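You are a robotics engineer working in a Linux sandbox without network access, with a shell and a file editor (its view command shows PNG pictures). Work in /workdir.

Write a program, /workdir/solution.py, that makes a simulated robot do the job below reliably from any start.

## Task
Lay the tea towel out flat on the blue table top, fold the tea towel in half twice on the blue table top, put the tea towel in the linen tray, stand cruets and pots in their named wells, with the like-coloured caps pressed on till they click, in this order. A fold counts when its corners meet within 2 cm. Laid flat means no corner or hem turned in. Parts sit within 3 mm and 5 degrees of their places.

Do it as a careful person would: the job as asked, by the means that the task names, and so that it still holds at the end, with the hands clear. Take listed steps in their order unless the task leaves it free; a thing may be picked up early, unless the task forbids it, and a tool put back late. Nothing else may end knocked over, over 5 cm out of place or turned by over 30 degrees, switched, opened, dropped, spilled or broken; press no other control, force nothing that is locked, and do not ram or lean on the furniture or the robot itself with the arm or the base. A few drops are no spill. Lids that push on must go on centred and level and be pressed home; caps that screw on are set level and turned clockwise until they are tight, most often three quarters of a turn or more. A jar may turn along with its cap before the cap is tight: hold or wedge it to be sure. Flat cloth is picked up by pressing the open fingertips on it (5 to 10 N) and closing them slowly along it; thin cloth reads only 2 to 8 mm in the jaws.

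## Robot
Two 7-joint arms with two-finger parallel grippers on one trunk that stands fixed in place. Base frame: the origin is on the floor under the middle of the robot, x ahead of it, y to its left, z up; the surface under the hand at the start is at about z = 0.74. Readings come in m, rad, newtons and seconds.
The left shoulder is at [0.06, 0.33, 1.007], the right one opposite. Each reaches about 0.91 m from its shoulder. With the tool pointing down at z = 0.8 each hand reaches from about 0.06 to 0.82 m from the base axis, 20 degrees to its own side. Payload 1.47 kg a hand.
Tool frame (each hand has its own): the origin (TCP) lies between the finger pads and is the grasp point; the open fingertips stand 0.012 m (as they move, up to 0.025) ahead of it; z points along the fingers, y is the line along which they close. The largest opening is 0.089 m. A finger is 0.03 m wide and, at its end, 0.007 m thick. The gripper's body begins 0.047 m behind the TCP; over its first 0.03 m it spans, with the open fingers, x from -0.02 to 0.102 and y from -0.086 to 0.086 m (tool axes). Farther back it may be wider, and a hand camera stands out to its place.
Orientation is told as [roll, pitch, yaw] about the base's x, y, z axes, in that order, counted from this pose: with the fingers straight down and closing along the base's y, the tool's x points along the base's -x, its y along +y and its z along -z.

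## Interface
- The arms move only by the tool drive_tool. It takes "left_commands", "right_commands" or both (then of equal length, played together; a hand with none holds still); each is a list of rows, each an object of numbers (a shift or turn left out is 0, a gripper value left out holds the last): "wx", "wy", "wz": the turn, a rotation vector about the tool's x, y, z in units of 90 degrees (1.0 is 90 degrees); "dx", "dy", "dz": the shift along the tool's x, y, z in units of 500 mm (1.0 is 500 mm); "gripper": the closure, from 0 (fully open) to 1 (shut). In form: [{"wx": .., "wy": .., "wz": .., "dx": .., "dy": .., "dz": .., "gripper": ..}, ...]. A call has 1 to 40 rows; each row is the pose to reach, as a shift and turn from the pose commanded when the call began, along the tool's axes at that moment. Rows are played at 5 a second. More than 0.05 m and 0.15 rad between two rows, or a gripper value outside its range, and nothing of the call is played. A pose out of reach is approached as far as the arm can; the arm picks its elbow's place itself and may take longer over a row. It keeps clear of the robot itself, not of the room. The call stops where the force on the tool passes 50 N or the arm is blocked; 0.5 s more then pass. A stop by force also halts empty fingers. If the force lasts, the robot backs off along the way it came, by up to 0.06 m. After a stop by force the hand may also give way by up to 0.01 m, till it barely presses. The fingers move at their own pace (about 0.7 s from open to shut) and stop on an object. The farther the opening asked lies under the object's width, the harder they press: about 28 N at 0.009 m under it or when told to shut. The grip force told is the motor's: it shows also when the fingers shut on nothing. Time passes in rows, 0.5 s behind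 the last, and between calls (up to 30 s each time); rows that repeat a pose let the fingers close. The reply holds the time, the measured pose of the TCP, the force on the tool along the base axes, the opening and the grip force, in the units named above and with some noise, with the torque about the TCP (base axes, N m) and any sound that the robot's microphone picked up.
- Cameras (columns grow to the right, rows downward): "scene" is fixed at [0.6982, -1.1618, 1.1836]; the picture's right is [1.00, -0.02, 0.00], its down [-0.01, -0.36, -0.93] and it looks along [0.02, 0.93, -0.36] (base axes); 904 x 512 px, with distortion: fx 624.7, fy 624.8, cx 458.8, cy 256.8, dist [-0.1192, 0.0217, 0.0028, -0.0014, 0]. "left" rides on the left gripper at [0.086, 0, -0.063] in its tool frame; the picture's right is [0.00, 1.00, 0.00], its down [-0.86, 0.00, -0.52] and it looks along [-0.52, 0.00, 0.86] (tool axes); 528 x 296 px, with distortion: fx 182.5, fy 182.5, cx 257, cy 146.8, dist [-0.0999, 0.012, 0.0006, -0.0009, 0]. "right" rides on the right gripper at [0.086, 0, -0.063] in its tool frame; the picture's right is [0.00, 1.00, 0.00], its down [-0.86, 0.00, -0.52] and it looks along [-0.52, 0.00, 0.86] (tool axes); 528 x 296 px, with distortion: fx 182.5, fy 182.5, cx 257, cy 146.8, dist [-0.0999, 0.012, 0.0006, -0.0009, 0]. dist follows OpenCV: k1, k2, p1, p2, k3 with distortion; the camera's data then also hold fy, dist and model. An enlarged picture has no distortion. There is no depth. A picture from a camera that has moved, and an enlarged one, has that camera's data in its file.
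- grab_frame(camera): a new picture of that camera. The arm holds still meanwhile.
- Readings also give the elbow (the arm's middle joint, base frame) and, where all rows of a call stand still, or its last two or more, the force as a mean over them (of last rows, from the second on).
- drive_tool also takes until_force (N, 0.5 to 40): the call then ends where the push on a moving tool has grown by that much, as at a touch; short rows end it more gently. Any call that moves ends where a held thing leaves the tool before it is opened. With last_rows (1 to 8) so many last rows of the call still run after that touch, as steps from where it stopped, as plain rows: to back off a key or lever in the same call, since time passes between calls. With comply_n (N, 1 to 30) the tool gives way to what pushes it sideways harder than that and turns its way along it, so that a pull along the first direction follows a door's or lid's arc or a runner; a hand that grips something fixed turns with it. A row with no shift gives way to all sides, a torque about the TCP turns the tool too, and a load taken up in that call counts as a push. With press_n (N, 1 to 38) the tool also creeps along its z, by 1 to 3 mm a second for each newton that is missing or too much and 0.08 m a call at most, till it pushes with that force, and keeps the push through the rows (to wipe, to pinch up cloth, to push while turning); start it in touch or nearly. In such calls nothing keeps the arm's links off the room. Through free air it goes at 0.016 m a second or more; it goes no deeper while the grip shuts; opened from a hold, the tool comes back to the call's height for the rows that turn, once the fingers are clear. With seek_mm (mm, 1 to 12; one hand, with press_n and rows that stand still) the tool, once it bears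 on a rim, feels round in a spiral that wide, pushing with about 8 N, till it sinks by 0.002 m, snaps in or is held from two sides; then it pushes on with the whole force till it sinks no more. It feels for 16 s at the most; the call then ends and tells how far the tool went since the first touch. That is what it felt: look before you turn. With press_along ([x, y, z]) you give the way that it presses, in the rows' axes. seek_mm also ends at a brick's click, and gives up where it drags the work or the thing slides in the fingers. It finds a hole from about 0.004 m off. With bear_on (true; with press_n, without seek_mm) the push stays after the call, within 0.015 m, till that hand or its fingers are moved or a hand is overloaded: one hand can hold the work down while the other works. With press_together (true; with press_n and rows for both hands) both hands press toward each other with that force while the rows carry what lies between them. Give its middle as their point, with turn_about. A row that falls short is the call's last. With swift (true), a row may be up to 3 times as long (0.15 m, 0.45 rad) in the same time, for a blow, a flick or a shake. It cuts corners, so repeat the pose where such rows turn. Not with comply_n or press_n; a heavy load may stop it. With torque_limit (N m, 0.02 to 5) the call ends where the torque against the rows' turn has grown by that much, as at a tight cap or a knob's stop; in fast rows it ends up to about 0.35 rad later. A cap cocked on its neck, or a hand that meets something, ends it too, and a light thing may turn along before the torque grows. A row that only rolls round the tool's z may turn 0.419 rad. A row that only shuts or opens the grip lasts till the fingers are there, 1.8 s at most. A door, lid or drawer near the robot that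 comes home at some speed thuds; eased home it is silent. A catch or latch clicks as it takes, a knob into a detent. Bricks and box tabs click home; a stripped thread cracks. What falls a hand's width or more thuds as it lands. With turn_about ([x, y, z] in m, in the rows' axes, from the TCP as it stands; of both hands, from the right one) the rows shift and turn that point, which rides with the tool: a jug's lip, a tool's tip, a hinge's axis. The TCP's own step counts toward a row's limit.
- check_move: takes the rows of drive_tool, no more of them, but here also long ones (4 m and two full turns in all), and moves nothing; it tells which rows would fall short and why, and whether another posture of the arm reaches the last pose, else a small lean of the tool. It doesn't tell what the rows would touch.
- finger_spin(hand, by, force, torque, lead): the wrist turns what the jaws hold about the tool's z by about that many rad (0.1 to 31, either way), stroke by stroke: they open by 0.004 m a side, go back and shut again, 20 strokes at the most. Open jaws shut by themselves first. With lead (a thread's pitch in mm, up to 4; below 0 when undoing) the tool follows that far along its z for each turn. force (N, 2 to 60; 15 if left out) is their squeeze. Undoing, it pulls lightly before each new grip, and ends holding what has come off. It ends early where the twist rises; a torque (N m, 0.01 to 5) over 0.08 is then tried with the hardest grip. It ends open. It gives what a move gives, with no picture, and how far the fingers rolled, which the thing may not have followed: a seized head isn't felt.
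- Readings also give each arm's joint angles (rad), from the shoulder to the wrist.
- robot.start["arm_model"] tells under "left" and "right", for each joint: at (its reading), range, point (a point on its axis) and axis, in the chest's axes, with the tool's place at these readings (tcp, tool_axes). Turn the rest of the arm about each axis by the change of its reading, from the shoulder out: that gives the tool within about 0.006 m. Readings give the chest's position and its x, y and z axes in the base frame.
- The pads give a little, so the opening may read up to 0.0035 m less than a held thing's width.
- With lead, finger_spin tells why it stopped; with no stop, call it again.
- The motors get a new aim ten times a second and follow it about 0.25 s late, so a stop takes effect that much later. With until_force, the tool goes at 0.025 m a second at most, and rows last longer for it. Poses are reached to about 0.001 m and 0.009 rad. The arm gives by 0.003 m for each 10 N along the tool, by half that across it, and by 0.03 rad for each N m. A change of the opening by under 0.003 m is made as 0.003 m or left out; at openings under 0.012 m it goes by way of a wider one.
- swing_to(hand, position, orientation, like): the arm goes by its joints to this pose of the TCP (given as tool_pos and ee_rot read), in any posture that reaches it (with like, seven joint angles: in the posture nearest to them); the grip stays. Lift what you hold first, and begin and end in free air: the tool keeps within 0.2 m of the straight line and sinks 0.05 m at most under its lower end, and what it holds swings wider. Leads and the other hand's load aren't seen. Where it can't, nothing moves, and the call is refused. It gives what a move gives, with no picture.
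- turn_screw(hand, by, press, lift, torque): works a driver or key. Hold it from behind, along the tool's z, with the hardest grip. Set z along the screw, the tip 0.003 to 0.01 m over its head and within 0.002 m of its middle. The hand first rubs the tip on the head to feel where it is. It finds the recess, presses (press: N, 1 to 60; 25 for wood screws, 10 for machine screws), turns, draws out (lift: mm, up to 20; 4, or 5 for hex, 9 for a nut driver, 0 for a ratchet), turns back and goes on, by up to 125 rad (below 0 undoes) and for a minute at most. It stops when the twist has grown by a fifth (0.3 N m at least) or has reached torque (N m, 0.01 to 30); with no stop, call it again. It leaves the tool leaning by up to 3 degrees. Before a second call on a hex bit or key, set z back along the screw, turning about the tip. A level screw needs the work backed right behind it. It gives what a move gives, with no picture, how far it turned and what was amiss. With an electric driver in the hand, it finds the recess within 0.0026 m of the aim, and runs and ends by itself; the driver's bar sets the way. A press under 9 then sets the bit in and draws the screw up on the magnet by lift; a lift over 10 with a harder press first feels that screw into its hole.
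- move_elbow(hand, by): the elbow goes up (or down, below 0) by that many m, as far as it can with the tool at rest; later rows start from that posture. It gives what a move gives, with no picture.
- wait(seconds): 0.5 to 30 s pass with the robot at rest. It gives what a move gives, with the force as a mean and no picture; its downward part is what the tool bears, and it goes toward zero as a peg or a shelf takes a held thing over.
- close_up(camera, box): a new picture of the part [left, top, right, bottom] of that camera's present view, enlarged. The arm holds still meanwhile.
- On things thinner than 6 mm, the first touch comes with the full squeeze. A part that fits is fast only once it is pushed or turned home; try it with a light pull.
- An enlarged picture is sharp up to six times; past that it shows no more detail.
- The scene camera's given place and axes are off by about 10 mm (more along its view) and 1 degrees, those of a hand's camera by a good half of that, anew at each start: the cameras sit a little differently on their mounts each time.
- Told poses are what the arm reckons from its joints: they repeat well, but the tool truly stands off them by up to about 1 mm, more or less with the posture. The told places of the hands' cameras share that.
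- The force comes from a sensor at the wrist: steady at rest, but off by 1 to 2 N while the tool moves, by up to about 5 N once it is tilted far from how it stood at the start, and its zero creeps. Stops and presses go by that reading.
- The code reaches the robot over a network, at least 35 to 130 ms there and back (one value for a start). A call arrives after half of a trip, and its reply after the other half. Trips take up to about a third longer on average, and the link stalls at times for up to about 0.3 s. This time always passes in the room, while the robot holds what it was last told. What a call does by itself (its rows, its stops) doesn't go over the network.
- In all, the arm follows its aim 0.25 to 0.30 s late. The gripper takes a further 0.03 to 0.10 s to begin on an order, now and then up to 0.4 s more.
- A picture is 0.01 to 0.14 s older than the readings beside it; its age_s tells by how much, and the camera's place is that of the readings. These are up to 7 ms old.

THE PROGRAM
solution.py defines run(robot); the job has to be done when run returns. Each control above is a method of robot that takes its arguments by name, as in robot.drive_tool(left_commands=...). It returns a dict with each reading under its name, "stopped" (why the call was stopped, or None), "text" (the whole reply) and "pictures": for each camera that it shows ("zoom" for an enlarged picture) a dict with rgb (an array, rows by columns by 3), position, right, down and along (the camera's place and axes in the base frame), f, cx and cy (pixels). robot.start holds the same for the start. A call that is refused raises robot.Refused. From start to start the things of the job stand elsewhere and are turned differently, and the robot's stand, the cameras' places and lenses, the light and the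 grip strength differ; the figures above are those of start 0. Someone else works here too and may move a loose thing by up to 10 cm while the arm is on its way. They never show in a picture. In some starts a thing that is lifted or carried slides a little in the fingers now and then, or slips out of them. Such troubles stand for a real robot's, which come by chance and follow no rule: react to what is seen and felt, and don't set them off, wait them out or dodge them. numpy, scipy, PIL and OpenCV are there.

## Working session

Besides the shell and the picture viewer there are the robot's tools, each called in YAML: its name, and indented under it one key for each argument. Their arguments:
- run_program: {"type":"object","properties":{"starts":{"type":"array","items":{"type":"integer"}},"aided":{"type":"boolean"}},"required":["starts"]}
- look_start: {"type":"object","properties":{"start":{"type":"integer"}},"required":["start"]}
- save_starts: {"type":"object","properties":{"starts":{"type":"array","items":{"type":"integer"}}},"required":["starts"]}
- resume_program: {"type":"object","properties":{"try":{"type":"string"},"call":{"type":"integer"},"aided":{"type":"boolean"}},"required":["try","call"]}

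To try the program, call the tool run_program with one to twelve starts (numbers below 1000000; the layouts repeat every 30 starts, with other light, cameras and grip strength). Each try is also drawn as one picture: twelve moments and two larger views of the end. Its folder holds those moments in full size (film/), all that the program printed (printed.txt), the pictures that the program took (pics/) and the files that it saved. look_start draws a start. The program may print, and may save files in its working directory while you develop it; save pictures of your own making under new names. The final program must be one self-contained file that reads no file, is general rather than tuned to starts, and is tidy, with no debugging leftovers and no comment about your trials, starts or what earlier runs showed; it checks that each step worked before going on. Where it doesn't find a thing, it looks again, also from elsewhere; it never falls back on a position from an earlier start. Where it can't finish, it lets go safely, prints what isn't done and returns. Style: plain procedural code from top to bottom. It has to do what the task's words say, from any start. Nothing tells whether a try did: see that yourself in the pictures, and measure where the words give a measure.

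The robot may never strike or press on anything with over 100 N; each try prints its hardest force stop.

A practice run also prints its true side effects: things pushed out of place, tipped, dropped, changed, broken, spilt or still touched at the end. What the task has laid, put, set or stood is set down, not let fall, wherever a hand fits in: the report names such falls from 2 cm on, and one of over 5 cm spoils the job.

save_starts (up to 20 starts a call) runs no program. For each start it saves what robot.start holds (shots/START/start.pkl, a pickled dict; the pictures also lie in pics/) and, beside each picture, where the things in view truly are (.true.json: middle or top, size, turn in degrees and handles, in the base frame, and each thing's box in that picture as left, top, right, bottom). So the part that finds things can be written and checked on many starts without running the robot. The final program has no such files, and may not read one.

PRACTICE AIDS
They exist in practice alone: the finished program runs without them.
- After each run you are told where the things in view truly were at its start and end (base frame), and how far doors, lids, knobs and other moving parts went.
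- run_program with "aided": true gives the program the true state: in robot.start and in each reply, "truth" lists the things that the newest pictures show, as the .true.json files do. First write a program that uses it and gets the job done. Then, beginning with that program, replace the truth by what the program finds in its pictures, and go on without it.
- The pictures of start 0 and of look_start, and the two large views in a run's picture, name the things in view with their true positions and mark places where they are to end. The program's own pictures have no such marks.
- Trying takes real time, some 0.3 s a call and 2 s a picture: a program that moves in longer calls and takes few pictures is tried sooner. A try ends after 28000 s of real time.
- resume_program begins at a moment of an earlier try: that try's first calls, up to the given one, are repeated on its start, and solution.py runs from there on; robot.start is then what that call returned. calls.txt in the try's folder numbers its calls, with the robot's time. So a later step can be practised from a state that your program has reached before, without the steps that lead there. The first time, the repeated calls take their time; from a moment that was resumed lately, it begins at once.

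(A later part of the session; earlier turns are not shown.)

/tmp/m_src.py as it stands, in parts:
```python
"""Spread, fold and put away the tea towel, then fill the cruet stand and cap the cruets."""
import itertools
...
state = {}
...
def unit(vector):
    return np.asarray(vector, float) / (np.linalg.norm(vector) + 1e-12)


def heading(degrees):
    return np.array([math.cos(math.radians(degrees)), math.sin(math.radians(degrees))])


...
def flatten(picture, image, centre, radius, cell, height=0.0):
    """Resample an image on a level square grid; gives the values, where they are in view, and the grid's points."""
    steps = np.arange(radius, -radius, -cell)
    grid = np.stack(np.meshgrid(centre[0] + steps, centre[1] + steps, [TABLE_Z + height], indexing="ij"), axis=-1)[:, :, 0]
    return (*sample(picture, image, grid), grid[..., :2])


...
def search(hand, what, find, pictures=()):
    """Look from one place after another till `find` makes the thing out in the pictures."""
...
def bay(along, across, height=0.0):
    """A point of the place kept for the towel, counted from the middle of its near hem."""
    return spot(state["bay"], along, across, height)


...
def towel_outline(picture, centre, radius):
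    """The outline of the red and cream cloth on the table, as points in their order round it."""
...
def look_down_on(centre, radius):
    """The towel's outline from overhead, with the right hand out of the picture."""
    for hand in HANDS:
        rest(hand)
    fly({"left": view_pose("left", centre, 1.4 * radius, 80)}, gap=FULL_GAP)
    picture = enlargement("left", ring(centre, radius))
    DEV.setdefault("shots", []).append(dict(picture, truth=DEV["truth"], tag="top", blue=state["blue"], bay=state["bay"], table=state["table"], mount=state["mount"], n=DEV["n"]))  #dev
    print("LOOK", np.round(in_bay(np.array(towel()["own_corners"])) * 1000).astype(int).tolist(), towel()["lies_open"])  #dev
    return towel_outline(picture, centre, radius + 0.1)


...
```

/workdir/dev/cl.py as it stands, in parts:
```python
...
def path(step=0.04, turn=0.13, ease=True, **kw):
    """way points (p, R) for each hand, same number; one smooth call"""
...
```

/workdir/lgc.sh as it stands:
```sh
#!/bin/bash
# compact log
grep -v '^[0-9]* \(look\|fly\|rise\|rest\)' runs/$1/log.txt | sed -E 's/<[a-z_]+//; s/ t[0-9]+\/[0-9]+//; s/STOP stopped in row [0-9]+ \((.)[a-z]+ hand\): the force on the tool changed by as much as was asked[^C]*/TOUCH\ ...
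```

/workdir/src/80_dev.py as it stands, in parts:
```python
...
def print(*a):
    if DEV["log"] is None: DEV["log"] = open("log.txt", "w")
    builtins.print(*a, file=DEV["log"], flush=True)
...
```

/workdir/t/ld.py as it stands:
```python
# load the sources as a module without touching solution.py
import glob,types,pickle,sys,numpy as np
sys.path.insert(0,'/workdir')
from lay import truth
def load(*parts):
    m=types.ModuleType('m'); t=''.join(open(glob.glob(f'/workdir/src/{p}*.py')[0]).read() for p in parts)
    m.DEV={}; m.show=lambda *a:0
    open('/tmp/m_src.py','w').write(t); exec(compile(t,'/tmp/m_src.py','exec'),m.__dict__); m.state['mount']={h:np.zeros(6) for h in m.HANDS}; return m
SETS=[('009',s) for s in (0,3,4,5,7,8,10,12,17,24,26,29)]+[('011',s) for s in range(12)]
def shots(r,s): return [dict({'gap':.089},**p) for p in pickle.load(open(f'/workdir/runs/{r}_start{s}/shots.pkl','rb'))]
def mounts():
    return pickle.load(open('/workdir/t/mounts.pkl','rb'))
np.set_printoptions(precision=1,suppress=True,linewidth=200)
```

```bash
cd /workdir && cat > tops.py <<'E'
# tops.py run starts last : overhead shots, rectified, with true corners
import sys,pickle,numpy as np,cv2
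sys.path.insert(0,'/workdir/t')
from ld import load
m=load(10,20,30,35,40); rows=[]; last=int(sys.argv[3]); W=int(sys.argv[4]) if len(sys.argv)>4 else 380
for s in sys.argv[2].split(','):
    S=[p for p in pickle.load(open(f'runs/{sys.argv[1]}_start{s}/shots.pkl','rb')) if p.get('tag') in ('top','tray')]; row=[]
    m.state['mount']=next(p for p in S if 'mount' in p)['mount']
    for p in S[-last:]:
        c=np.array(next(t for t in p['truth'] if t['name']=='tea towel')['own_corners']); mid=np.array(next(t for t in p['truth'] if t['name']=='tea towel')['centre'][:2])
        r=0.28 if np.ptp(c[:,0])>0.4 else 0.2 if np.ptp(c[:,:2],axis=0).max()>0.2 else 0.16; cell=2*r/W
        im=m.flatten(p,p['rgb'],mid,r,cell,0.004)[0][:W,:W,::-1].astype(float); im=np.clip(im*min(2.2,215/np.percentile(im,97)),0,255).astype(np.uint8).copy()
        for i,k in enumerate(c):
            q=(int((mid[1]+r-k[1])/cell),int((mid[0]+r-k[0])/cell)); cv2.circle(im,q,2,(0,255,255),1); cv2.putText(im,str(i),q,0,0.4,(0,255,255))
        cv2.putText(im,s,(3,15),0,0.6,(0,255,0),2); row.append(im)
    while len(row)<last: row.append(np.zeros((W,W,3),np.uint8))
    rows.append(np.hstack(row))
if last==1:
    while len(rows)%4: rows.append(rows[0]*0)
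    rows=[np.hstack(rows[i:i+4]) for i in range(0,len(rows),4)]
cv2.imwrite('v.png',np.vstack(rows))
E
python3 tops.py 036 2,4,8 5
```

```text
(no output)
```

View /workdir/v.png

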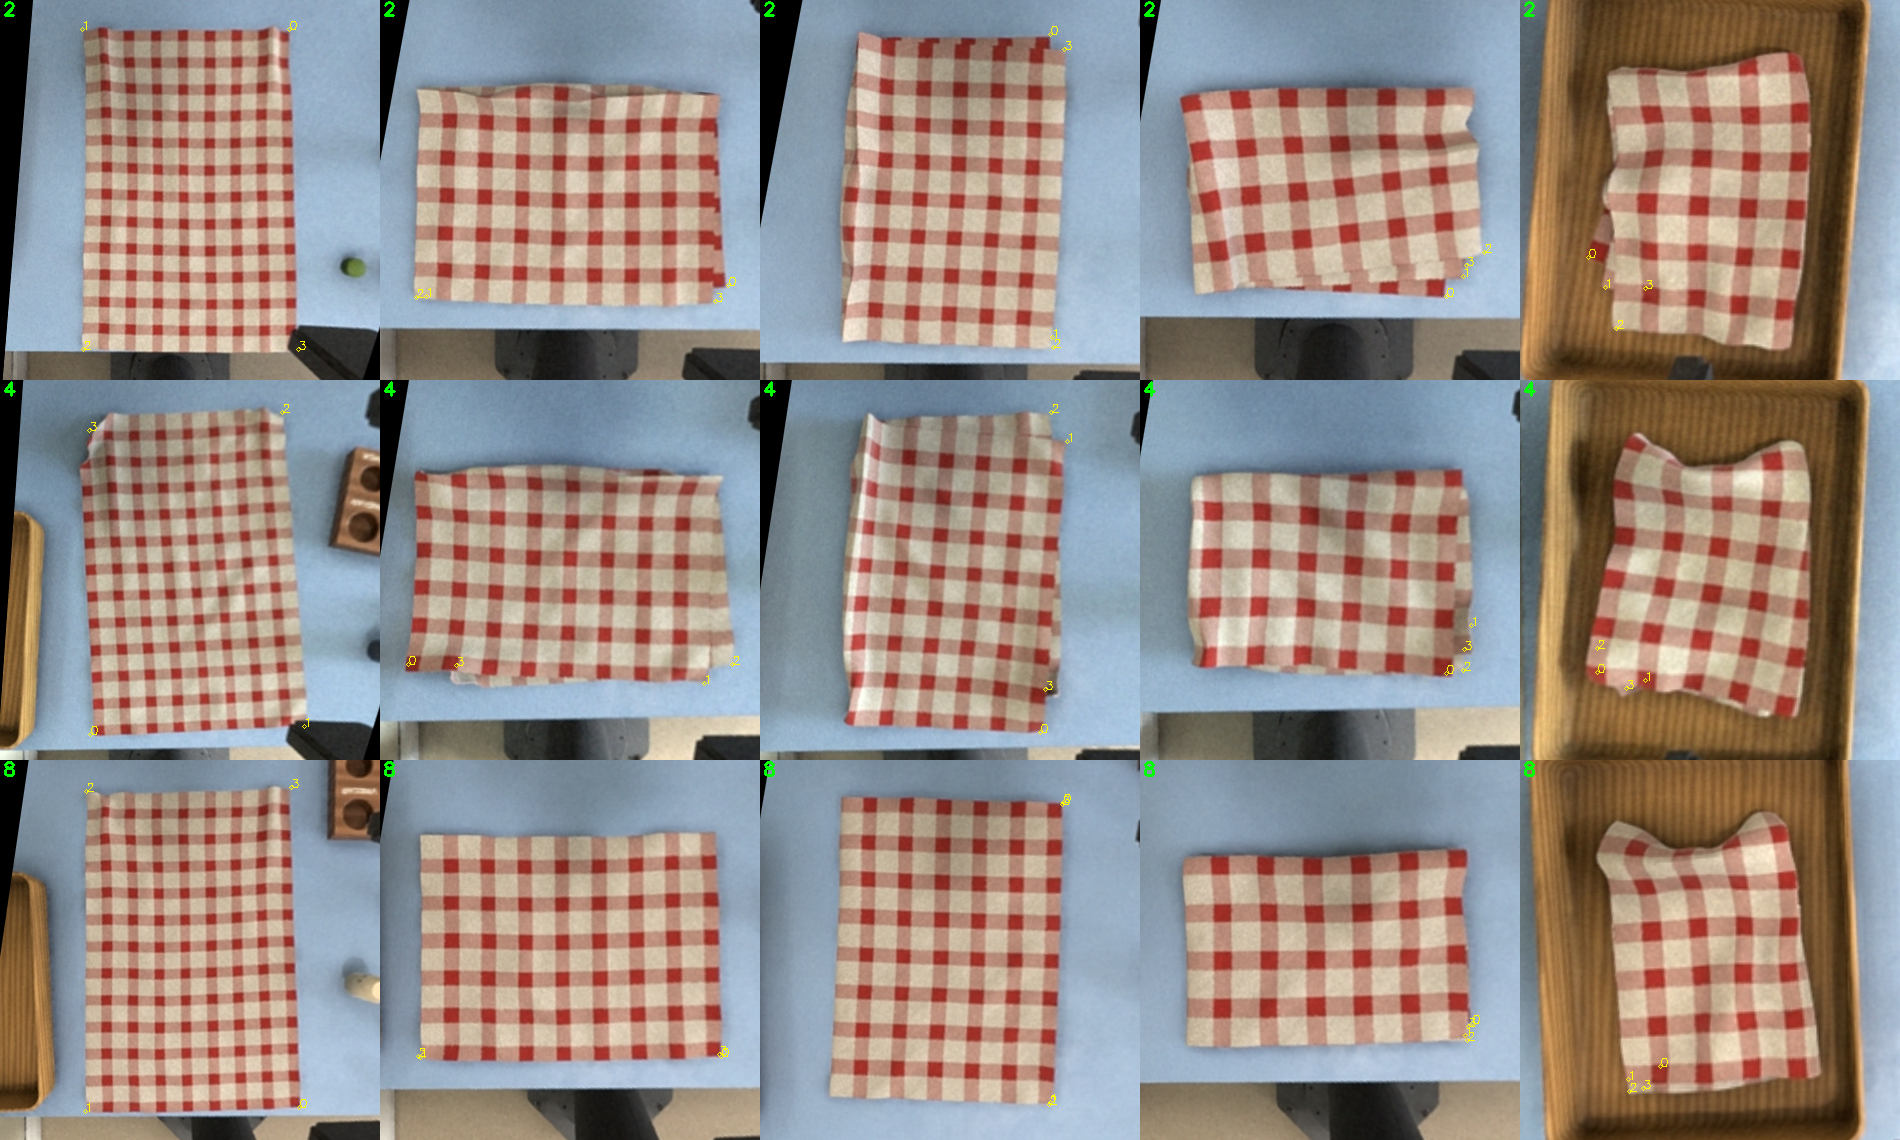

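```bash
cd /workdir && for r in 031 032 033 034; do echo == $r; ./lgc.sh ${r}_start7 220 | grep -E 'pinch|squeeze|LOOK|QUAD' ; done; for s in 2 8; do echo == $s; ./lgc.sh 036_start$s 230 | sed -n '/STAGE fold1/,$p' | grep -vE '^(FIT|MATCH)'; done
```

```text
== 031
LOOK flat [[42, -126], [40, 189], [507, 192], [489, -117]] 0.98
QUAD [[37.0, 186.0], [41.0, -119.0], [513.0, -114.0], [511.0, 200.0]]
7 pinch L[726,148,768] F[0,0,0] g49.6/0 R[729,-80,771] F[0,1,0] g49.6/0 C[[42,-126,2],[40,189,3],[507,192,10],[489,-117,15]] o0.98
8 pinch L[727,150,766] F[-1,-1,5] g9.6/2 R[730,-80,770] F[0,1,4] g10.0/0 C[[64,-129,2],[59,187,3],[492,195,10],[477,-115,16]] o0.91
9 squeeze L[727,150,766] F[0,0,0] g3.2/0 R[730,-80,770] F[0,1,2] g3.6/6 C[[71,-135,2],[58,180,3],[492,193,10],[475,-116,15]] o0.91
== 032
LOOK flat [[42, -126], [40, 189], [507, 192], [489, -117]] 0.98
QUAD [[37.0, 187.0], [41.0, -119.0], [512.0, -112.0], [509.0, 200.0]]
7 pinch L[726,148,768] F[0,0,0] g49.6/0 R[727,-79,770] F[0,1,0] g49.6/0 C[[42,-126,2],[40,189,3],[507,192,10],[489,-117,15]] o0.98
8 pinch L[726,149,766] F[-1,0,5] g10.8/2 R[729,-78,770] F[0,1,5] g12.0/4 C[[63,-127,2],[59,189,3],[491,196,10],[479,-114,15]] o0.92
9 squeeze L[726,150,766] F[0,0,1] g3.6/0 R[728,-79,770] F[0,1,2] g2.4/2 C[[71,-135,2],[57,181,3],[492,192,10],[472,-118,15]] o0.91
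== 033
LOOK flat [[42, -126], [40, 189], [507, 192], [489, -117]] 0.98
QUAD [[37.0, 186.0], [41.0, -119.0], [512.0, -114.0], [510.0, 199.0]]
7 pinch L[725,153,767] F[0,0,0] g43.6/0 R[728,-85,770] F[0,1,0] g43.6/0 C[[42,-126,2],[40,189,3],[507,192,10],[489,-117,15]] o0.98
8 pinch L[726,154,766] F[1,-1,6] g2.4/28 R[729,-84,770] F[1,1,5] g2.4/10 C[[66,-132,2],[57,184,3],[490,197,10],[479,-114,16]] o0.92
9 squeeze L[725,154,766] F[1,-1,3] g2.4/28 R[729,-84,770] F[0,1,2] g2.0/9 C[[69,-134,2],[57,182,3],[489,197,10],[478,-113,16]] o0.92
LOOK half [[8, -171], [2, 144], [11, 171], [-19, -144]] 0.52
LOOK turned [[-18, 65], [295, 109], [322, 102], [5, 95]] 0.52
33 pinch L[609,60,767] F[0,0,0] g44.0/0 R[620,-97,767] F[0,0,0] g43.6/0 C[[-18,65,2],[295,108,6],[322,102,1],[5,95,1]] o0.52
34 pinch L[610,59,767] F[-2,0,8] g2.4/14 R[620,-96,767] F[-1,0,8] g2.0/28 C[[1,67,3],[273,109,5],[318,100,1],[22,95,1]] o0.47
35 squeeze L[610,59,767] F[0,-1,4] g2.4/15 R[620,-96,767] F[1,0,4] g2.0/27 C[[1,67,3],[273,109,5],[318,100,1],[22,95,1]] o0.47
LOOK quarter [[-11, 99], [26, 116], [128, -93], [23, 22]] 0.29
50 pinch L[581,-2,767] F[0,-1,0] g50.4/0 C[[-11,99,1],[26,116,1],[128,-93,1],[23,22,1]] o0.29
51 pinch L[582,-5,767] F[-3,0,10] g11.6/23 C[[4,96,1],[41,116,1],[143,-92,1],[40,24,1]] o0.26
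52 squeeze L[582,-4,767] F[0,-2,6] g11.6/22 C[[4,97,1],[41,116,1],[144,-92,1],[40,24,1]] o0.26
== 034
LOOK flat [[42, -126], [40, 189], [507, 192], [489, -117]] 0.98
QUAD [[36.0, 186.0], [41.0, -118.0], [512.0, -113.0], [510.0, 200.0]]
7 pinch L[730,158,768] F[0,0,0] g79.6/0 R[733,-91,772] F[0,1,0] g79.6/0 C[[42,-126,2],[40,189,3],[507,192,10],[489,-117,15]] o0.98
8 pinch L[731,161,766] F[-1,0,8] g2.8/14 R[735,-90,770] F[-2,1,10] g4.0/9 C[[94,-138,2],[75,178,3],[479,190,10],[449,-119,15]] o0.83
9 squeeze L[731,161,766] F[1,-1,4] g2.4/14 R[735,-90,770] F[1,2,5] g4.0/8 C[[94,-138,2],[75,178,3],[479,190,10],[449,-119,15]] o0.83
LOOK half [[23, -178], [6, 136], [11, 149], [17, -167]] 0.5
LOOK turned [[-1, 79], [314, 88], [326, 83], [9, 84]] 0.5
31 pinch L[618,52,767] F[0,-1,0] g80.0/0 R[618,-111,767] F[0,-1,0] g80.0/0 C[[-1,79,6],[314,88,6],[326,83,1],[9,84,1]] o0.50
32 pinch L[620,50,767] F[1,-1,11] g6.4/15 R[619,-110,767] F[-2,0,10] g7.6/20 C[[40,83,8],[279,86,6],[293,83,1],[49,87,1]] o0.38
33 squeeze L[619,50,767] F[2,-2,6] g5.6/28 R[619,-110,768] F[0,1,6] g7.6/21 C[[40,83,7],[278,86,6],[292,82,1],[49,87,1]] o0.38
LOOK quarter [[11, 103], [37, 91], [19, 83], [10, 99]] 0.26
46 pinch L[609,-2,768] F[0,0,0] g49.6/0 C[[11,103,5],[37,91,1],[19,83,2],[10,99,1]] o0.27
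47 pinch L[610,-5,769] F[-1,-2,9] g6.0/17 C[[33,98,3],[59,86,1],[41,78,2],[31,94,1]] o0.22
48 squeeze L[610,-4,769] F[-1,-2,5] g6.0/16 C[[33,98,3],[59,86,1],[41,78,2],[31,94,1]] o0.22
== 2
STAGE fold1
133 pinch L[573,123,768] F[1,0,0] g80.1/0 R[572,-125,767] F[0,0,0] g80.1/0 C[[450,-150,1],[450,155,1],[-21,154,1],[-21,-163,3]] o0.97
134 pinch L[575,121,766] F[0,0,8] g3.6/9 R[576,-124,766] F[-1,0,8] g4.1/9 C[[410,-167,1],[423,148,1],[13,154,1],[16,-162,3]] o0.85
135 squeeze L[574,121,767] F[1,-1,3] g3.2/28 R[575,-124,766] F[0,1,3] g3.2/28 C[[409,-168,1],[423,147,1],[13,154,1],[16,-162,3]] o0.85
GRIP [0.0032, 0.0032]
136 trail L[514,122,1012] F[0,0,0] g3.2/29 R[514,-123,1012] F[0,0,0] g3.2/28 C[[157,-171,55],[156,134,39],[160,151,38],[142,-153,40]] o0.07
137 trail L[281,121,933] F[0,0,0] g3.2/28 R[281,-121,934] F[0,0,0] g3.2/28 C[[-79,-171,-23],[-83,136,-39],[-80,152,-41],[-96,-152,-37]] o0.07
139 trail L[565,121,778] F[0,0,0] g3.2/28 R[565,-123,777] F[0,0,0] g3.2/28 C[[21,-173,1],[9,145,1],[8,156,1],[5,-159,3]] o0.46
140 open_ahead L[615,120,778] F[0,-1,0] g59.7/0 R[615,-124,778] F[0,0,0] g59.7/0 C[[20,-173,1],[9,145,1],[8,156,1],[4,-159,3]] o0.50
LOOK [[20, -173], [9, 145], [8, 156], [4, -159]] 0.5
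STAGE turn
147 turn_left L[547,106,772] F[0,-1,0] g0.0/23 R[398,-113,772] F[0,0,0] g0.0/23 C[[20,-173,1],[9,145,1],[8,156,1],[4,-159,3]] o0.50
148 turn_left L[402,75,766] F[0,0,4] g0.0/22 R[621,-76,767] F[-1,-1,3] g0.0/22 C[[321,-101,1],[3,-104,1],[-7,-105,1],[306,-116,2]] o0.49
LOOK [[322, -102], [3, -104], [-8, -105], [306, -117]] 0.49
STAGE fold2
157 pinch L[514,81,768] F[0,0,0] g80.1/0 R[507,-77,768] F[0,0,0] g80.4/0 C[[322,-102,1],[3,-104,1],[-8,-105,1],[306,-117,2]] o0.49
158 pinch L[516,80,767] F[1,0,10] g3.6/6 R[510,-75,767] F[1,1,10] g4.4/12 C[[293,-106,1],[38,-110,3],[49,-121,1],[274,-120,3]] o0.40
159 squeeze L[515,80,767] F[1,-2,5] g3.2/28 R[508,-75,768] F[1,2,4] g4.1/28 C[[291,-107,1],[36,-110,3],[47,-121,1],[272,-121,3]] o0.40
GRIP [0.0032, 0.0041]
160 trail L[471,81,934] F[0,-1,0] g3.2/28 R[467,-74,934] F[0,1,0] g4.1/28 C[[114,-97,25],[91,-108,47],[99,-130,75],[120,-106,47]] o0.09
161 trail L[280,77,856] F[0,-1,0] g3.2/28 R[280,-76,856] F[0,0,0] g4.1/28 C[[-67,-100,-52],[-87,-112,-31],[-81,-134,-2],[-61,-108,-30]] o0.09
163 trail L[489,75,778] F[0,0,2] g3.2/28 R[488,-77,778] F[-1,0,2] g4.1/28 C[[-7,-96,1],[9,-111,6],[30,-131,1],[19,-113,1]] o0.22
164 open_ahead L[538,76,777] F[0,0,0] g60.4/0 R[538,-77,777] F[0,0,0] g60.0/0 C[[-7,-97,1],[11,-111,7],[30,-129,1],[19,-114,1]] o0.27
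LOOK [[-7, -97], [10, -111], [30, -129], [19, -114]] 0.27
STAGE tray
172 pinch L[439,78,768] F[0,0,0] g70.0/0 C[[-7,-97,1],[10,-111,7],[30,-129,1],[19,-114,1]] o0.27
173 pinch L[442,77,768] F[1,2,11] g5.6/15 C[[-6,-73,1],[11,-87,7],[31,-104,1],[19,-91,1]] o0.22
174 squeeze L[441,77,768] F[1,0,5] g4.8/28 C[[-6,-74,1],[11,-87,7],[31,-104,1],[19,-92,1]] o0.22
GRIP 0.0048
175 put_in_tray L[522,396,966] F[0,0,0] g4.8/28 C[[187,479,41],[160,473,37],[158,465,22],[188,432,9]] o0.06
177 put_in_tray L[683,381,790] F[0,0,0] g4.8/28 C[[216,483,6],[191,469,8],[156,460,6],[190,435,6]] o0.22
178 open_ahead L[707,378,790] F[0,-1,0] g49.6/0 C[[216,483,6],[191,469,8],[156,460,6],[190,435,6]] o0.25
== 8
STAGE fold1
195 pinch L[527,223,767] F[1,0,0] g80.0/0 R[532,-24,768] F[0,0,0] g79.6/0 C[[-16,-164,2],[-22,152,1],[450,151,3],[455,-151,1]] o0.97
196 pinch L[529,222,766] F[-1,0,9] g2.7/4 R[534,-23,766] F[0,0,7] g2.7/4 C[[19,-162,2],[16,155,1],[421,158,1],[426,-152,1]] o0.86
197 squeeze L[529,223,766] F[2,0,4] g2.3/27 R[533,-24,766] F[1,0,3] g2.3/28 C[[19,-162,2],[16,155,1],[421,158,1],[426,-152,1]] o0.86
GRIP [0.0023, 0.0023]
198 trail L[467,219,1012] F[1,0,0] g2.3/28 R[473,-23,1011] F[0,0,0] g2.3/28 C[[154,-162,41],[156,153,40],[160,149,40],[157,-155,40]] o0.06
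199 trail L[239,220,934] F[1,0,0] g2.3/28 R[237,-22,933] F[0,0,0] g2.3/28 C[[-90,-158,-38],[-69,156,-36],[-68,159,-38],[-77,-152,-39]] o0.07
201 trail L[520,221,776] F[1,0,0] g2.3/28 R[520,-23,778] F[0,0,0] g2.3/28 C[[5,-161,4],[4,155,3],[5,157,2],[7,-159,1]] o0.46
202 open_ahead L[570,220,776] F[1,0,0] g59.6/0 R[569,-23,778] F[0,0,0] g59.6/0 C[[5,-161,4],[4,155,3],[5,157,2],[7,-159,1]] o0.51
LOOK [[5, -161], [4, 155], [5, 157], [7, -159]] 0.51
STAGE turn
209 turn_left L[505,210,772] F[1,0,0] g0.0/22 R[357,-13,772] F[1,0,0] g0.0/23 C[[5,-161,4],[4,155,3],[5,157,2],[7,-159,1]] o0.51
210 turn_left L[390,174,766] F[1,1,2] g0.0/22 R[610,24,766] F[0,-1,4] g0.0/23 C[[346,-124,4],[29,-111,3],[27,-110,2],[344,-122,1]] o0.51
LOOK [[345, -124], [29, -111], [27, -110], [343, -123]] 0.51
STAGE fold2
219 pinch L[501,180,768] F[1,0,0] g79.6/0 R[495,16,768] F[0,0,0] g80.0/0 C[[345,-124,4],[29,-111,3],[27,-110,2],[343,-123,1]] o0.51
220 pinch L[505,179,767] F[2,0,11] g5.3/17 R[498,19,767] F[0,0,10] g4.4/12 C[[308,-127,4],[67,-115,3],[62,-114,2],[308,-125,1]] o0.40
221 squeeze L[504,179,766] F[3,0,6] g4.8/28 R[497,18,767] F[2,1,5] g4.0/28 C[[308,-127,3],[67,-115,3],[62,-114,2],[308,-125,1]] o0.40
GRIP [0.0048, 0.004]
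222 trail L[460,180,930] F[1,0,0] g4.4/28 R[455,19,930] F[1,0,0] g4.0/28 C[[156,-119,41],[134,-116,44],[134,-119,39],[153,-118,41]] o0.06
223 trail L[239,177,854] F[1,0,0] g4.4/28 R[235,22,853] F[0,0,0] g4.0/28 C[[-67,-118,-36],[-90,-113,-33],[-90,-117,-37],[-70,-116,-36]] o0.06
225 trail L[440,179,777] F[1,0,0] g4.4/28 R[440,20,779] F[0,0,2] g4.0/28 C[[22,-126,1],[10,-120,6],[7,-122,5],[19,-123,2]] o0.21
226 open_ahead L[489,179,777] F[1,0,0] g60.1/0 R[490,20,778] F[0,0,0] g60.1/0 C[[20,-126,1],[10,-120,6],[6,-122,5],[18,-123,2]] o0.26
LOOK [[20, -126], [10, -120], [6, -122], [18, -123]] 0.25
STAGE tray
234 pinch L[392,173,767] F[1,0,0] g69.9/0 C[[20,-126,1],[10,-120,6],[6,-122,5],[18,-123,2]] o0.25
235 pinch L[396,172,768] F[1,3,13] g10.7/26 C[[22,-109,1],[12,-93,6],[8,-102,5],[19,-106,2]] o0.22
236 squeeze L[394,172,768] F[2,1,6] g10.5/25 C[[22,-110,1],[12,-94,6],[8,-102,5],[19,-107,2]] o0.21
GRIP 0.0105
237 put_in_tray L[361,420,958] F[1,0,0] g5.3/27 E[-55,383,1276] J[14,-34,-27,146,-16,67,-89] C[[55,364,6],[37,391,28],[36,390,13],[42,381,10]] o0.06
239 put_in_tray L[521,427,790] F[1,0,0] g5.3/28 C[[55,365,6],[44,392,9],[34,391,7],[36,379,6]] o0.21
240 open_ahead L[546,428,790] F[1,0,0] g49.6/0 C[[55,365,6],[44,392,9],[34,391,7],[36,379,6]] o0.23
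```

```bash
cd /workdir && ./lgc.sh 036_start5 170 | sed -n '/^PLAN vinegar/,/^STAGE/p' | head -50; grep -c SLIP runs/036_start*/log.txt | tr '\n' ' '; grep -h -E '^(SLIP|TRUTH)' runs/036_start*/log.txt | cut -c1-260; grep -h -c '^PLAN' runs/036_start*/log.txt | tr '\n' ' '
```

```text
PLAN vinegar cruet 0 10.0 30 10.0 -15
SEEN vinegar cruet [ 0.9 -0.3]
53 pick R[298,-152,877] F[0,0,0] g58.0/0
54 pick R[297,-153,815] F[0,0,0] g58.0/0
55 pick R[299,-151,814] F[0,0,0] g46.0/0
56 set_gap R[299,-152,814] F[0,0,0] g41.3/24
57 bring R[298,-152,865] F[0,0,-1] g41.3/24
58 bring R[382,-340,863] F[0,0,0] g32.0/0 STOP stopped in row 7 (right hand): the held thing left the tool; the commanded pose is now the
SLIP vinegar cruet 0.032 [ 0.382 -0.34   0.863] [ 0.299 -0.151  0.864]
59 set_gap R[382,-340,863] F[0,0,0] g68.0/0
TRUTH slip woo[679,-360,752]/0 oil[326,-401,791]/0 vin[357,-318,761]/90 sal[468,-351,770]/0 pep[517,-95,770]/0 gre[491,-227,750]/0 pur[343,-222,750]/0
PLAN vinegar cruet 0 10.0 30 10.0 -15
SEEN vinegar cruet None
PLAN vinegar cruet 0 10.0 15 10.0 -15
SEEN vinegar cruet [13.4 33.6]
PLAN vinegar cruet 0 10.0 15 10.0 -15
SEEN vinegar cruet [18.6 32.5]
69 pick R[375,-286,877] F[0,0,0] g58.0/0
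70 pick R[376,-285,815] F[0,0,0] g58.0/0
71 pick R[376,-285,815] F[0,0,0] g46.0/0
72 set_gap R[376,-285,815] F[0,0,0] g32.0/0
73 set_gap R[376,-285,815] F[0,0,0] g68.0/0
PLAN vinegar cruet 0 10.0 15 10.0 -15
SEEN vinegar cruet [19.3 32.5]
77 pick R[376,-286,877] F[0,0,0] g58.0/0
78 pick R[378,-285,814] F[0,0,0] g58.0/0
79 pick R[377,-285,816] F[0,0,0] g46.0/0
80 set_gap R[376,-285,815] F[0,0,0] g32.0/0
81 set_gap R[376,-285,815] F[0,0,0] g68.0/0
PLAN vinegar cruet 0 10.0 15 10.0 -15
SEEN vinegar cruet [17.1 31.8]
85 pick R[375,-287,877] F[0,0,0] g58.0/0
86 pick R[374,-286,814] F[0,0,0] g58.0/0
87 pick R[374,-286,815] F[0,0,0] g46.0/0
88 set_gap R[374,-286,815] F[0,0,0] g32.0/0
89 set_gap R[374,-286,815] F[0,0,0] g68.0/0
ROOM the vinegar cruet could not be picked up
STAGE flatten 45 0.04
runs/036_start1/log.txt:0 runs/036_start10/log.txt:0 runs/036_start11/log.txt:0 runs/036_start12/log.txt:0 runs/036_start2/log.txt:0 runs/036_start3/log.txt:0 runs/036_start4/log.txt:0 runs/036_start5/log.txt:1 runs/036_start6/log.txt:0 runs/036_start7/log.txt:0 runs/036_start8/log.txt:0 runs/036_start9/log.txt:0 SLIP vinegar cruet 0.032 [ 0.382 -0.34   0.863] [ 0.299 -0.151  0.864]
TRUTH slip woo[679,-360,752]/0 oil[326,-401,791]/0 vin[357,-318,761]/90 sal[468,-351,770]/0 pep[517,-95,770]/0 gre[491,-227,750]/0 pur[343,-222,750]/0
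0 3 2 4 1 3 0 6 2 3 3 3 
```

```bash
cd /workdir && cat > t/tips.py <<'E'
import sys,glob,re,json,cv2; sys.path.insert(0,'/workdir/t')
from ld import *
from numpy import array
m=load(10,20,30,35,40); m.print=lambda *a:0
def pic(f,hand):
    j=json.load(open(f[:-4]+'.json')); p={k:np.array(v) if isinstance(v,list) else v for k,v in j.items()}
    p['rgb']=cv2.imread(f)[...,::-1]; p['hand']=hand; p['gap']=0.05; return p
def cases(run):
  for d in sorted(glob.glob(f'/workdir/runs/{run}_start*')):
    L=open(d+'/log.txt').read().split('\n'); m.state.update(eval(next(l for l in L if l.startswith('STATE'))[6:]))
    for i,l in enumerate(L):
        if l.startswith('CORNER') and not L[i-1].startswith('CORNER'):
            prev=[x for x in L[:i] if re.match(r'\d+ ',x)][-1]; n=int(prev.split()[0]); hand={'L':'left','R':'right'}[re.search(r' ([LR])\[',prev).group(1)]
            C=np.array(json.loads(re.search(r'C(\[\[.*\]\])',prev).group(1)))/1000; C=np.array([m.bay(*c) for c in C])
            for x in ([l,L[i+1]] if L[i+1].startswith('CORNER') else [l]):
                v=[float(t) for t in re.findall(r'-?\d+\.?\d*',x)]
                yield d[-7:],n,pic(d+'/pics/%03d_zoom.png'%(n+1),hand),np.array(v[:2]),v[2],C
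def corner(outline,azimuth):
    index=int(np.argmax(outline@m.heading(azimuth))); arms=[]
    for way in (1,-1):
        walk=np.roll(outline,-index,axis=0)[::way]; reach=np.linalg.norm(walk-outline[index],axis=1)
        arms.append(walk[np.argmax(reach>0.012):np.argmax(reach>0.06)+1])
    ways=[m.unit(a[-1]-a[0]) for a in arms]; normals=np.array([(-w[1],w[0]) for w in ways])
    apex=np.linalg.lstsq(normals,[n@a.mean(axis=0) for n,a in zip(normals,arms)],rcond=None)[0]
    return apex,np.degrees(np.arccos(ways[0]@ways[1])),np.linalg.norm(outline-apex,axis=1).min(),max(np.ptp(a@n) for n,a in zip(normals,arms))
if __name__=='__main__':
  for d,n,p,tip,way,C in cases('036'):
    o=m.towel_outline(p,tip,0.25); apex,ang,gap,res=corner(o,way)
    k=np.argmin(np.linalg.norm(C[:,:2]-apex,axis=1))
    print(d,n,'ang %.0f blunt %.1f res %.1f'%(ang,gap*1000,res*1000),'true',np.round((apex-C[k,:2])*1000),'z%.0f'%((C[k,2]-.74)*1000))
E
python3 t/tips.py | sort -k4 -n
```

```text
Traceback (most recent call last):
  File "/workdir/t/tips.py", line 27, in <module>
    for d,n,p,tip,way,C in cases('036'):
                           ~~~~~^^^^^^^
  File "/workdir/t/tips.py", line 10, in cases
    L=open(d+'/log.txt').read().split('\n'); m.state.update(eval(next(l for l in L if l.startswith('STATE'))[6:]))
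                                                            ~~~~^^^^^^^^^^^^^^^^^^^^^^^^^^^^^^^^^^^^^^^^^^^^^^^^^
  File "<string>", line 1, in <module>
NameError: name 'float32' is not defined. Did you mean: 'float'?
```

```bash
cd /workdir && wc -l src/* && cat src/10_core.py
```

```text
  273 src/10_core.py
  103 src/20_see.py
  245 src/30_find.py
  100 src/35_survey.py
  374 src/40_cloth.py
   47 src/45_fold.py
  291 src/50_items.py
   62 src/80_dev.py
   51 src/90_exp.py
   28 src/91_res.py
   17 src/93_slip.py
 1591 total
"""Spread, fold and put away the tea towel, then fill the cruet stand and cap the cruets."""
import itertools
import math

import cv2
import numpy as np
from scipy import ndimage
from scipy.optimize import least_squares
from scipy.spatial.transform import Rotation

HANDS = ("left", "right")
SIDE = {"left": 1, "right": -1}
OTHER = {"left": "right", "right": "left"}
SHOULDER = {"left": np.array([0.06, 0.33, 1.007]), "right": np.array([0.06, -0.33, 1.007])}
REST = {"left": [0.42, 0.3, 1.12], "right": [0.37, -0.52, 1.12]}
TOOL_DOWN = np.diag([-1.0, 1.0, -1.0])
CAMERA_IN_TOOL = np.array([0.086, 0.0, -0.063])
CAMERA_PITCH = 31.1
FINGERTIP = 0.025
FULL_GAP = 0.089
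TABLE_Z = 0.74
SAFE_HEIGHT = 0.135

state = {}


class Trouble(Exception):
    """A step did not go as planned."""


class Slipped(Trouble):
    """What a hand held has left it."""


# ---------------------------------------------------------------- geometry

def unit(vector):
    return np.asarray(vector, float) / (np.linalg.norm(vector) + 1e-12)


def heading(degrees):
    return np.array([math.cos(math.radians(degrees)), math.sin(math.radians(degrees))])


def bearing(vector):
    return math.degrees(math.atan2(vector[1], vector[0]))


def wrap(degrees, period=360):
    return (degrees + period / 2) % period - period / 2


def above(point, height):
    """The point at this height over the table top."""
    return np.array([point[0], point[1], TABLE_Z + height])


def distance(a, b):
    return float(np.linalg.norm(np.asarray(a)[:2] - np.asarray(b)[:2]))


def rectangle(centre, size, yaw):
    along, across = heading(yaw) * size[0] / 2, heading(yaw + 90) * size[1] / 2
    return np.array([centre[:2] + i * along + j * across for i, j in ((-1, 1), (-1, -1), (1, -1), (1, 1))])


def separation(first, second):
    """The gap between two convex outlines; below zero where they overlap."""
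    gaps = []
    for one, two in ((first, second), (second, first)):
        for a, b in zip(one, np.roll(one, -1, axis=0)):
            if distance(a, b) > 1e-9:
                normal = unit([b[1] - a[1], a[0] - b[0]])
                normal *= np.sign(normal @ (a - one.mean(axis=0)))
                gaps.append(((two - a) @ normal).min())
    return max(gaps)


def lean(tilt, toward):
    """The turn that swings downward fingers by `tilt` toward an azimuth."""
    return Rotation.from_rotvec(np.append(heading(toward - 90), 0) * math.radians(tilt)).as_matrix()


def about_z(degrees):
    return Rotation.from_euler("z", degrees, degrees=True).as_matrix()


def attitude(azimuth, tilt=0.0):
    """Tool axes with the camera on the side `azimuth` and the fingers leaning that way by `tilt`."""
    return lean(tilt, azimuth) @ about_z(azimuth + 180) @ TOOL_DOWN


def camera_side(axes):
    """The azimuth of the hand's camera once the lean is taken out."""
    return bearing(Rotation.align_vectors([[0, 0, -1.0]], [axes[:, 2]])[0].apply(axes[:, 0]))


def outward(hand, point):
    return bearing(np.asarray(point)[:2] - SHOULDER[hand][:2])


def wrist_offset(hand, pose):
    """From the shoulder to the wrist, for a pose of the tool."""
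    along = pose[1][:, 2]
    offset = pose[0] - 0.247 * along - SHOULDER[hand]
    return offset - 0.076 * unit(offset - along * (offset @ along))


def too_far(hand, pose, limit=0.615):
    return np.linalg.norm(wrist_offset(hand, pose)) > limit


def too_near(hand, pose):
    offset = wrist_offset(hand, pose)
    return offset[:2] @ heading(outward(hand, pose[0])) < 0.19 - max(0.0, offset[2] - 0.15) / 2


def tip_pose(hand, tip, azimuth, tilt=0, level=False):
    """The pose with the shut fingertips at `tip`, leaning outward by `tilt` or as far as the reach asks.

    With `level` both fingertips stay equally high."""
    toward = outward(hand, tip)
    if level:
        toward = azimuth if abs(wrap(azimuth - toward)) <= 90 else azimuth + 180

    def leaning(angle):
        axes = lean(angle, toward) @ attitude(azimuth)
        return np.asarray(tip) - FINGERTIP * axes[:, 2], axes

    def stretch(angle):
        return np.linalg.norm(wrist_offset(hand, leaning(angle)))

    while too_far(hand, leaning(tilt)) and tilt < 85 and stretch(tilt + 1) < stretch(tilt) - 0.0004:
        tilt += 1
    while too_near(hand, leaning(tilt)) and tilt > -25:
        tilt -= 1
    return leaning(tilt)


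def raised(pose, height):
    return pose[0] + [0, 0, height], pose[1]


# ---------------------------------------------------------------- moving

def call(control, **arguments):
    """Use a control that moves or waits, and keep its readings."""
    state["reading"] = getattr(state["robot"], control)(**arguments)
    return state["reading"]


def pose_of(hand):
    reading = state["reading"]
    axes = Rotation.from_euler("xyz", reading[hand + "_ee_rot"]).as_matrix() @ TOOL_DOWN
    return np.array(reading[hand + "_tool_pos"], float), axes


def tip_of(hand):
    position, axes = pose_of(hand)
    return position + FINGERTIP * axes[:, 2]


def azimuth_of(hand):
    return camera_side(pose_of(hand)[1])


def gap_of(hand):
    return state["reading"][hand + "_finger_gap"]


def closure(gap):
    return float(np.clip(1 - gap / FULL_GAP, 0, 1))


def row_to(origin, pose, gap=None):
    shift = origin[1].T @ (pose[0] - origin[0]) / 0.5
    turn = Rotation.from_matrix(origin[1].T @ pose[1]).as_rotvec() / (math.pi / 2)
    row = dict(zip(("dx", "dy", "dz", "wx", "wy", "wz"), map(float, np.append(shift, turn))))
    if gap is not None:
        row["gripper"] = closure(gap)
    return row


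def between(a, b, share):
    """A pose on the way from one to another; the camera never swings round past the robot's side."""
    spin = camera_side(b[1]) - camera_side(a[1])
    turn = Rotation.from_matrix((about_z(spin) @ a[1]).T @ b[1]).as_rotvec()
    return a[0] + share * (b[0] - a[0]), about_z(share * spin) @ a[1] @ Rotation.from_rotvec(share * turn).as_matrix()


def rows_needed(a, b, step):
    turns = [between(a, b, share)[1] for share in np.linspace(0, 1, 4)]
    turn = 3 * max(Rotation.from_matrix(one.T @ two).magnitude() for one, two in zip(turns, turns[1:]))
    return max(np.linalg.norm(b[0] - a[0]) / step, turn / 0.135, 1e-6)


def play(rows, **options):
    """Play rows, given for each hand as a list of (pose, gap)."""
    return call("drive_tool", **{hand + "_commands": [row_to(pose_of(hand), *row) for row in hand_rows]
                                 for hand, hand_rows in rows.items()}, **options)


def travel(ways, step=0.045, gap=None, **options):
    """Move smoothly through the poses that `ways` lists for each hand; true where a touch ended the move."""
    ways = {hand: [pose_of(hand)] + list(way) for hand, way in ways.items()}
    legs = max(len(way) for way in ways.values()) - 1
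    ways = {hand: way + [way[-1]] * (legs + 1 - len(way)) for hand, way in ways.items()}
    marks = np.cumsum([0] + [max(rows_needed(way[i], way[i + 1], step) for way in ways.values()) for i in range(legs)])
    pace = np.concatenate([[0.5], np.ones(max(0, math.ceil(marks[-1] - 1.25))), [0.5, 0.25]])
    if marks[-1] < 0.5:
        pace = np.ones(1)
    stations = np.interp(np.cumsum(pace) / pace.sum() * marks[-1], marks, np.arange(legs + 1))
    for first in range(0, len(stations), 40):
        rows = {hand: [] for hand in ways}
        for station in stations[first:first + 40]:
            leg = min(int(station), legs - 1)
            for hand, way in ways.items():
                rows[hand].append((between(way[leg], way[leg + 1], station - leg), gap))
        stopped = play(rows, **options)["stopped"]
        if stopped and "until_force" in options and "as much as was asked" in stopped:
            return True
        if stopped:
            raise (Slipped if "left the tool" in stopped else Trouble)(stopped)
        for hand in ways:
            if np.linalg.norm(pose_of(hand)[0] - rows[hand][-1][0][0]) > 0.012:
                raise Trouble(f"the {hand} hand did not get where it was sent")
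    return False


def carry(routes, **options):
    """Lead the fingertips along straight legs; `routes` lists (tip, azimuth) for each hand."""
    routes = {hand: [(tip_of(hand), azimuth_of(hand))] + list(route) for hand, route in routes.items()}
    ways = {hand: [] for hand in routes}
    for leg in range(max(len(route) for route in routes.values()) - 1):
        ends = {hand: (route[min(leg, len(route) - 1)], route[min(leg + 1, len(route) - 1)])
                for hand, route in routes.items()}
        pieces = 1 + int(max(np.linalg.norm(b[0] - a[0]) / 0.12 + abs(b[1] - a[1]) / 90 for a, b in ends.values()))
        for share in np.arange(1, pieces + 1) / pieces:
            for hand, (a, b) in ends.items():
                ways[hand].append(tip_pose(hand, a[0] + share * (b[0] - a[0]), a[1] + share * (b[1] - a[1])))
    return travel(ways, **options)


def fly(poses, gap=None):
    """Take each hand to its pose, over the top of everything on the table."""
    def high(pose):
        return raised(pose, max(0.0, TABLE_Z + SAFE_HEIGHT - pose[0][2] - FINGERTIP * pose[1][2, 2]))

    rise(poses, SAFE_HEIGHT)
    travel({hand: [high(pose), pose] for hand, pose in poses.items()}, gap=gap)


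def set_gap(hands, gap):
    call("drive_tool", **{hand + "_commands": [{"gripper": closure(gap)}] for hand in hands})


def rise(hands, height):
    """Lift the hands straight up till their fingertips are at least this high."""
    poses = {hand: raised(pose_of(hand), TABLE_Z + height - tip_of(hand)[2])
             for hand in hands if tip_of(hand)[2] < TABLE_Z + height - 0.01}
    if poses:
        travel({hand: [tip_pose(hand, above(tip_of(hand), height), azimuth_of(hand)) if too_far(hand, pose) else pose]
                for hand, pose in poses.items()})


def rest(hand):
    """Take an empty hand out of the way, with the arm in the posture that reaches all over the table."""
    if np.linalg.norm(pose_of(hand)[0] - REST[hand]) > 0.01:
        rise([hand], 0.2)
        call("swing_to", hand=hand, position=REST[hand], like=[0, -0.3, 0, 1.9, 0, 1.3, 0],
             orientation=Rotation.from_matrix(attitude(0, 5) @ TOOL_DOWN).as_euler("xyz").tolist())
```

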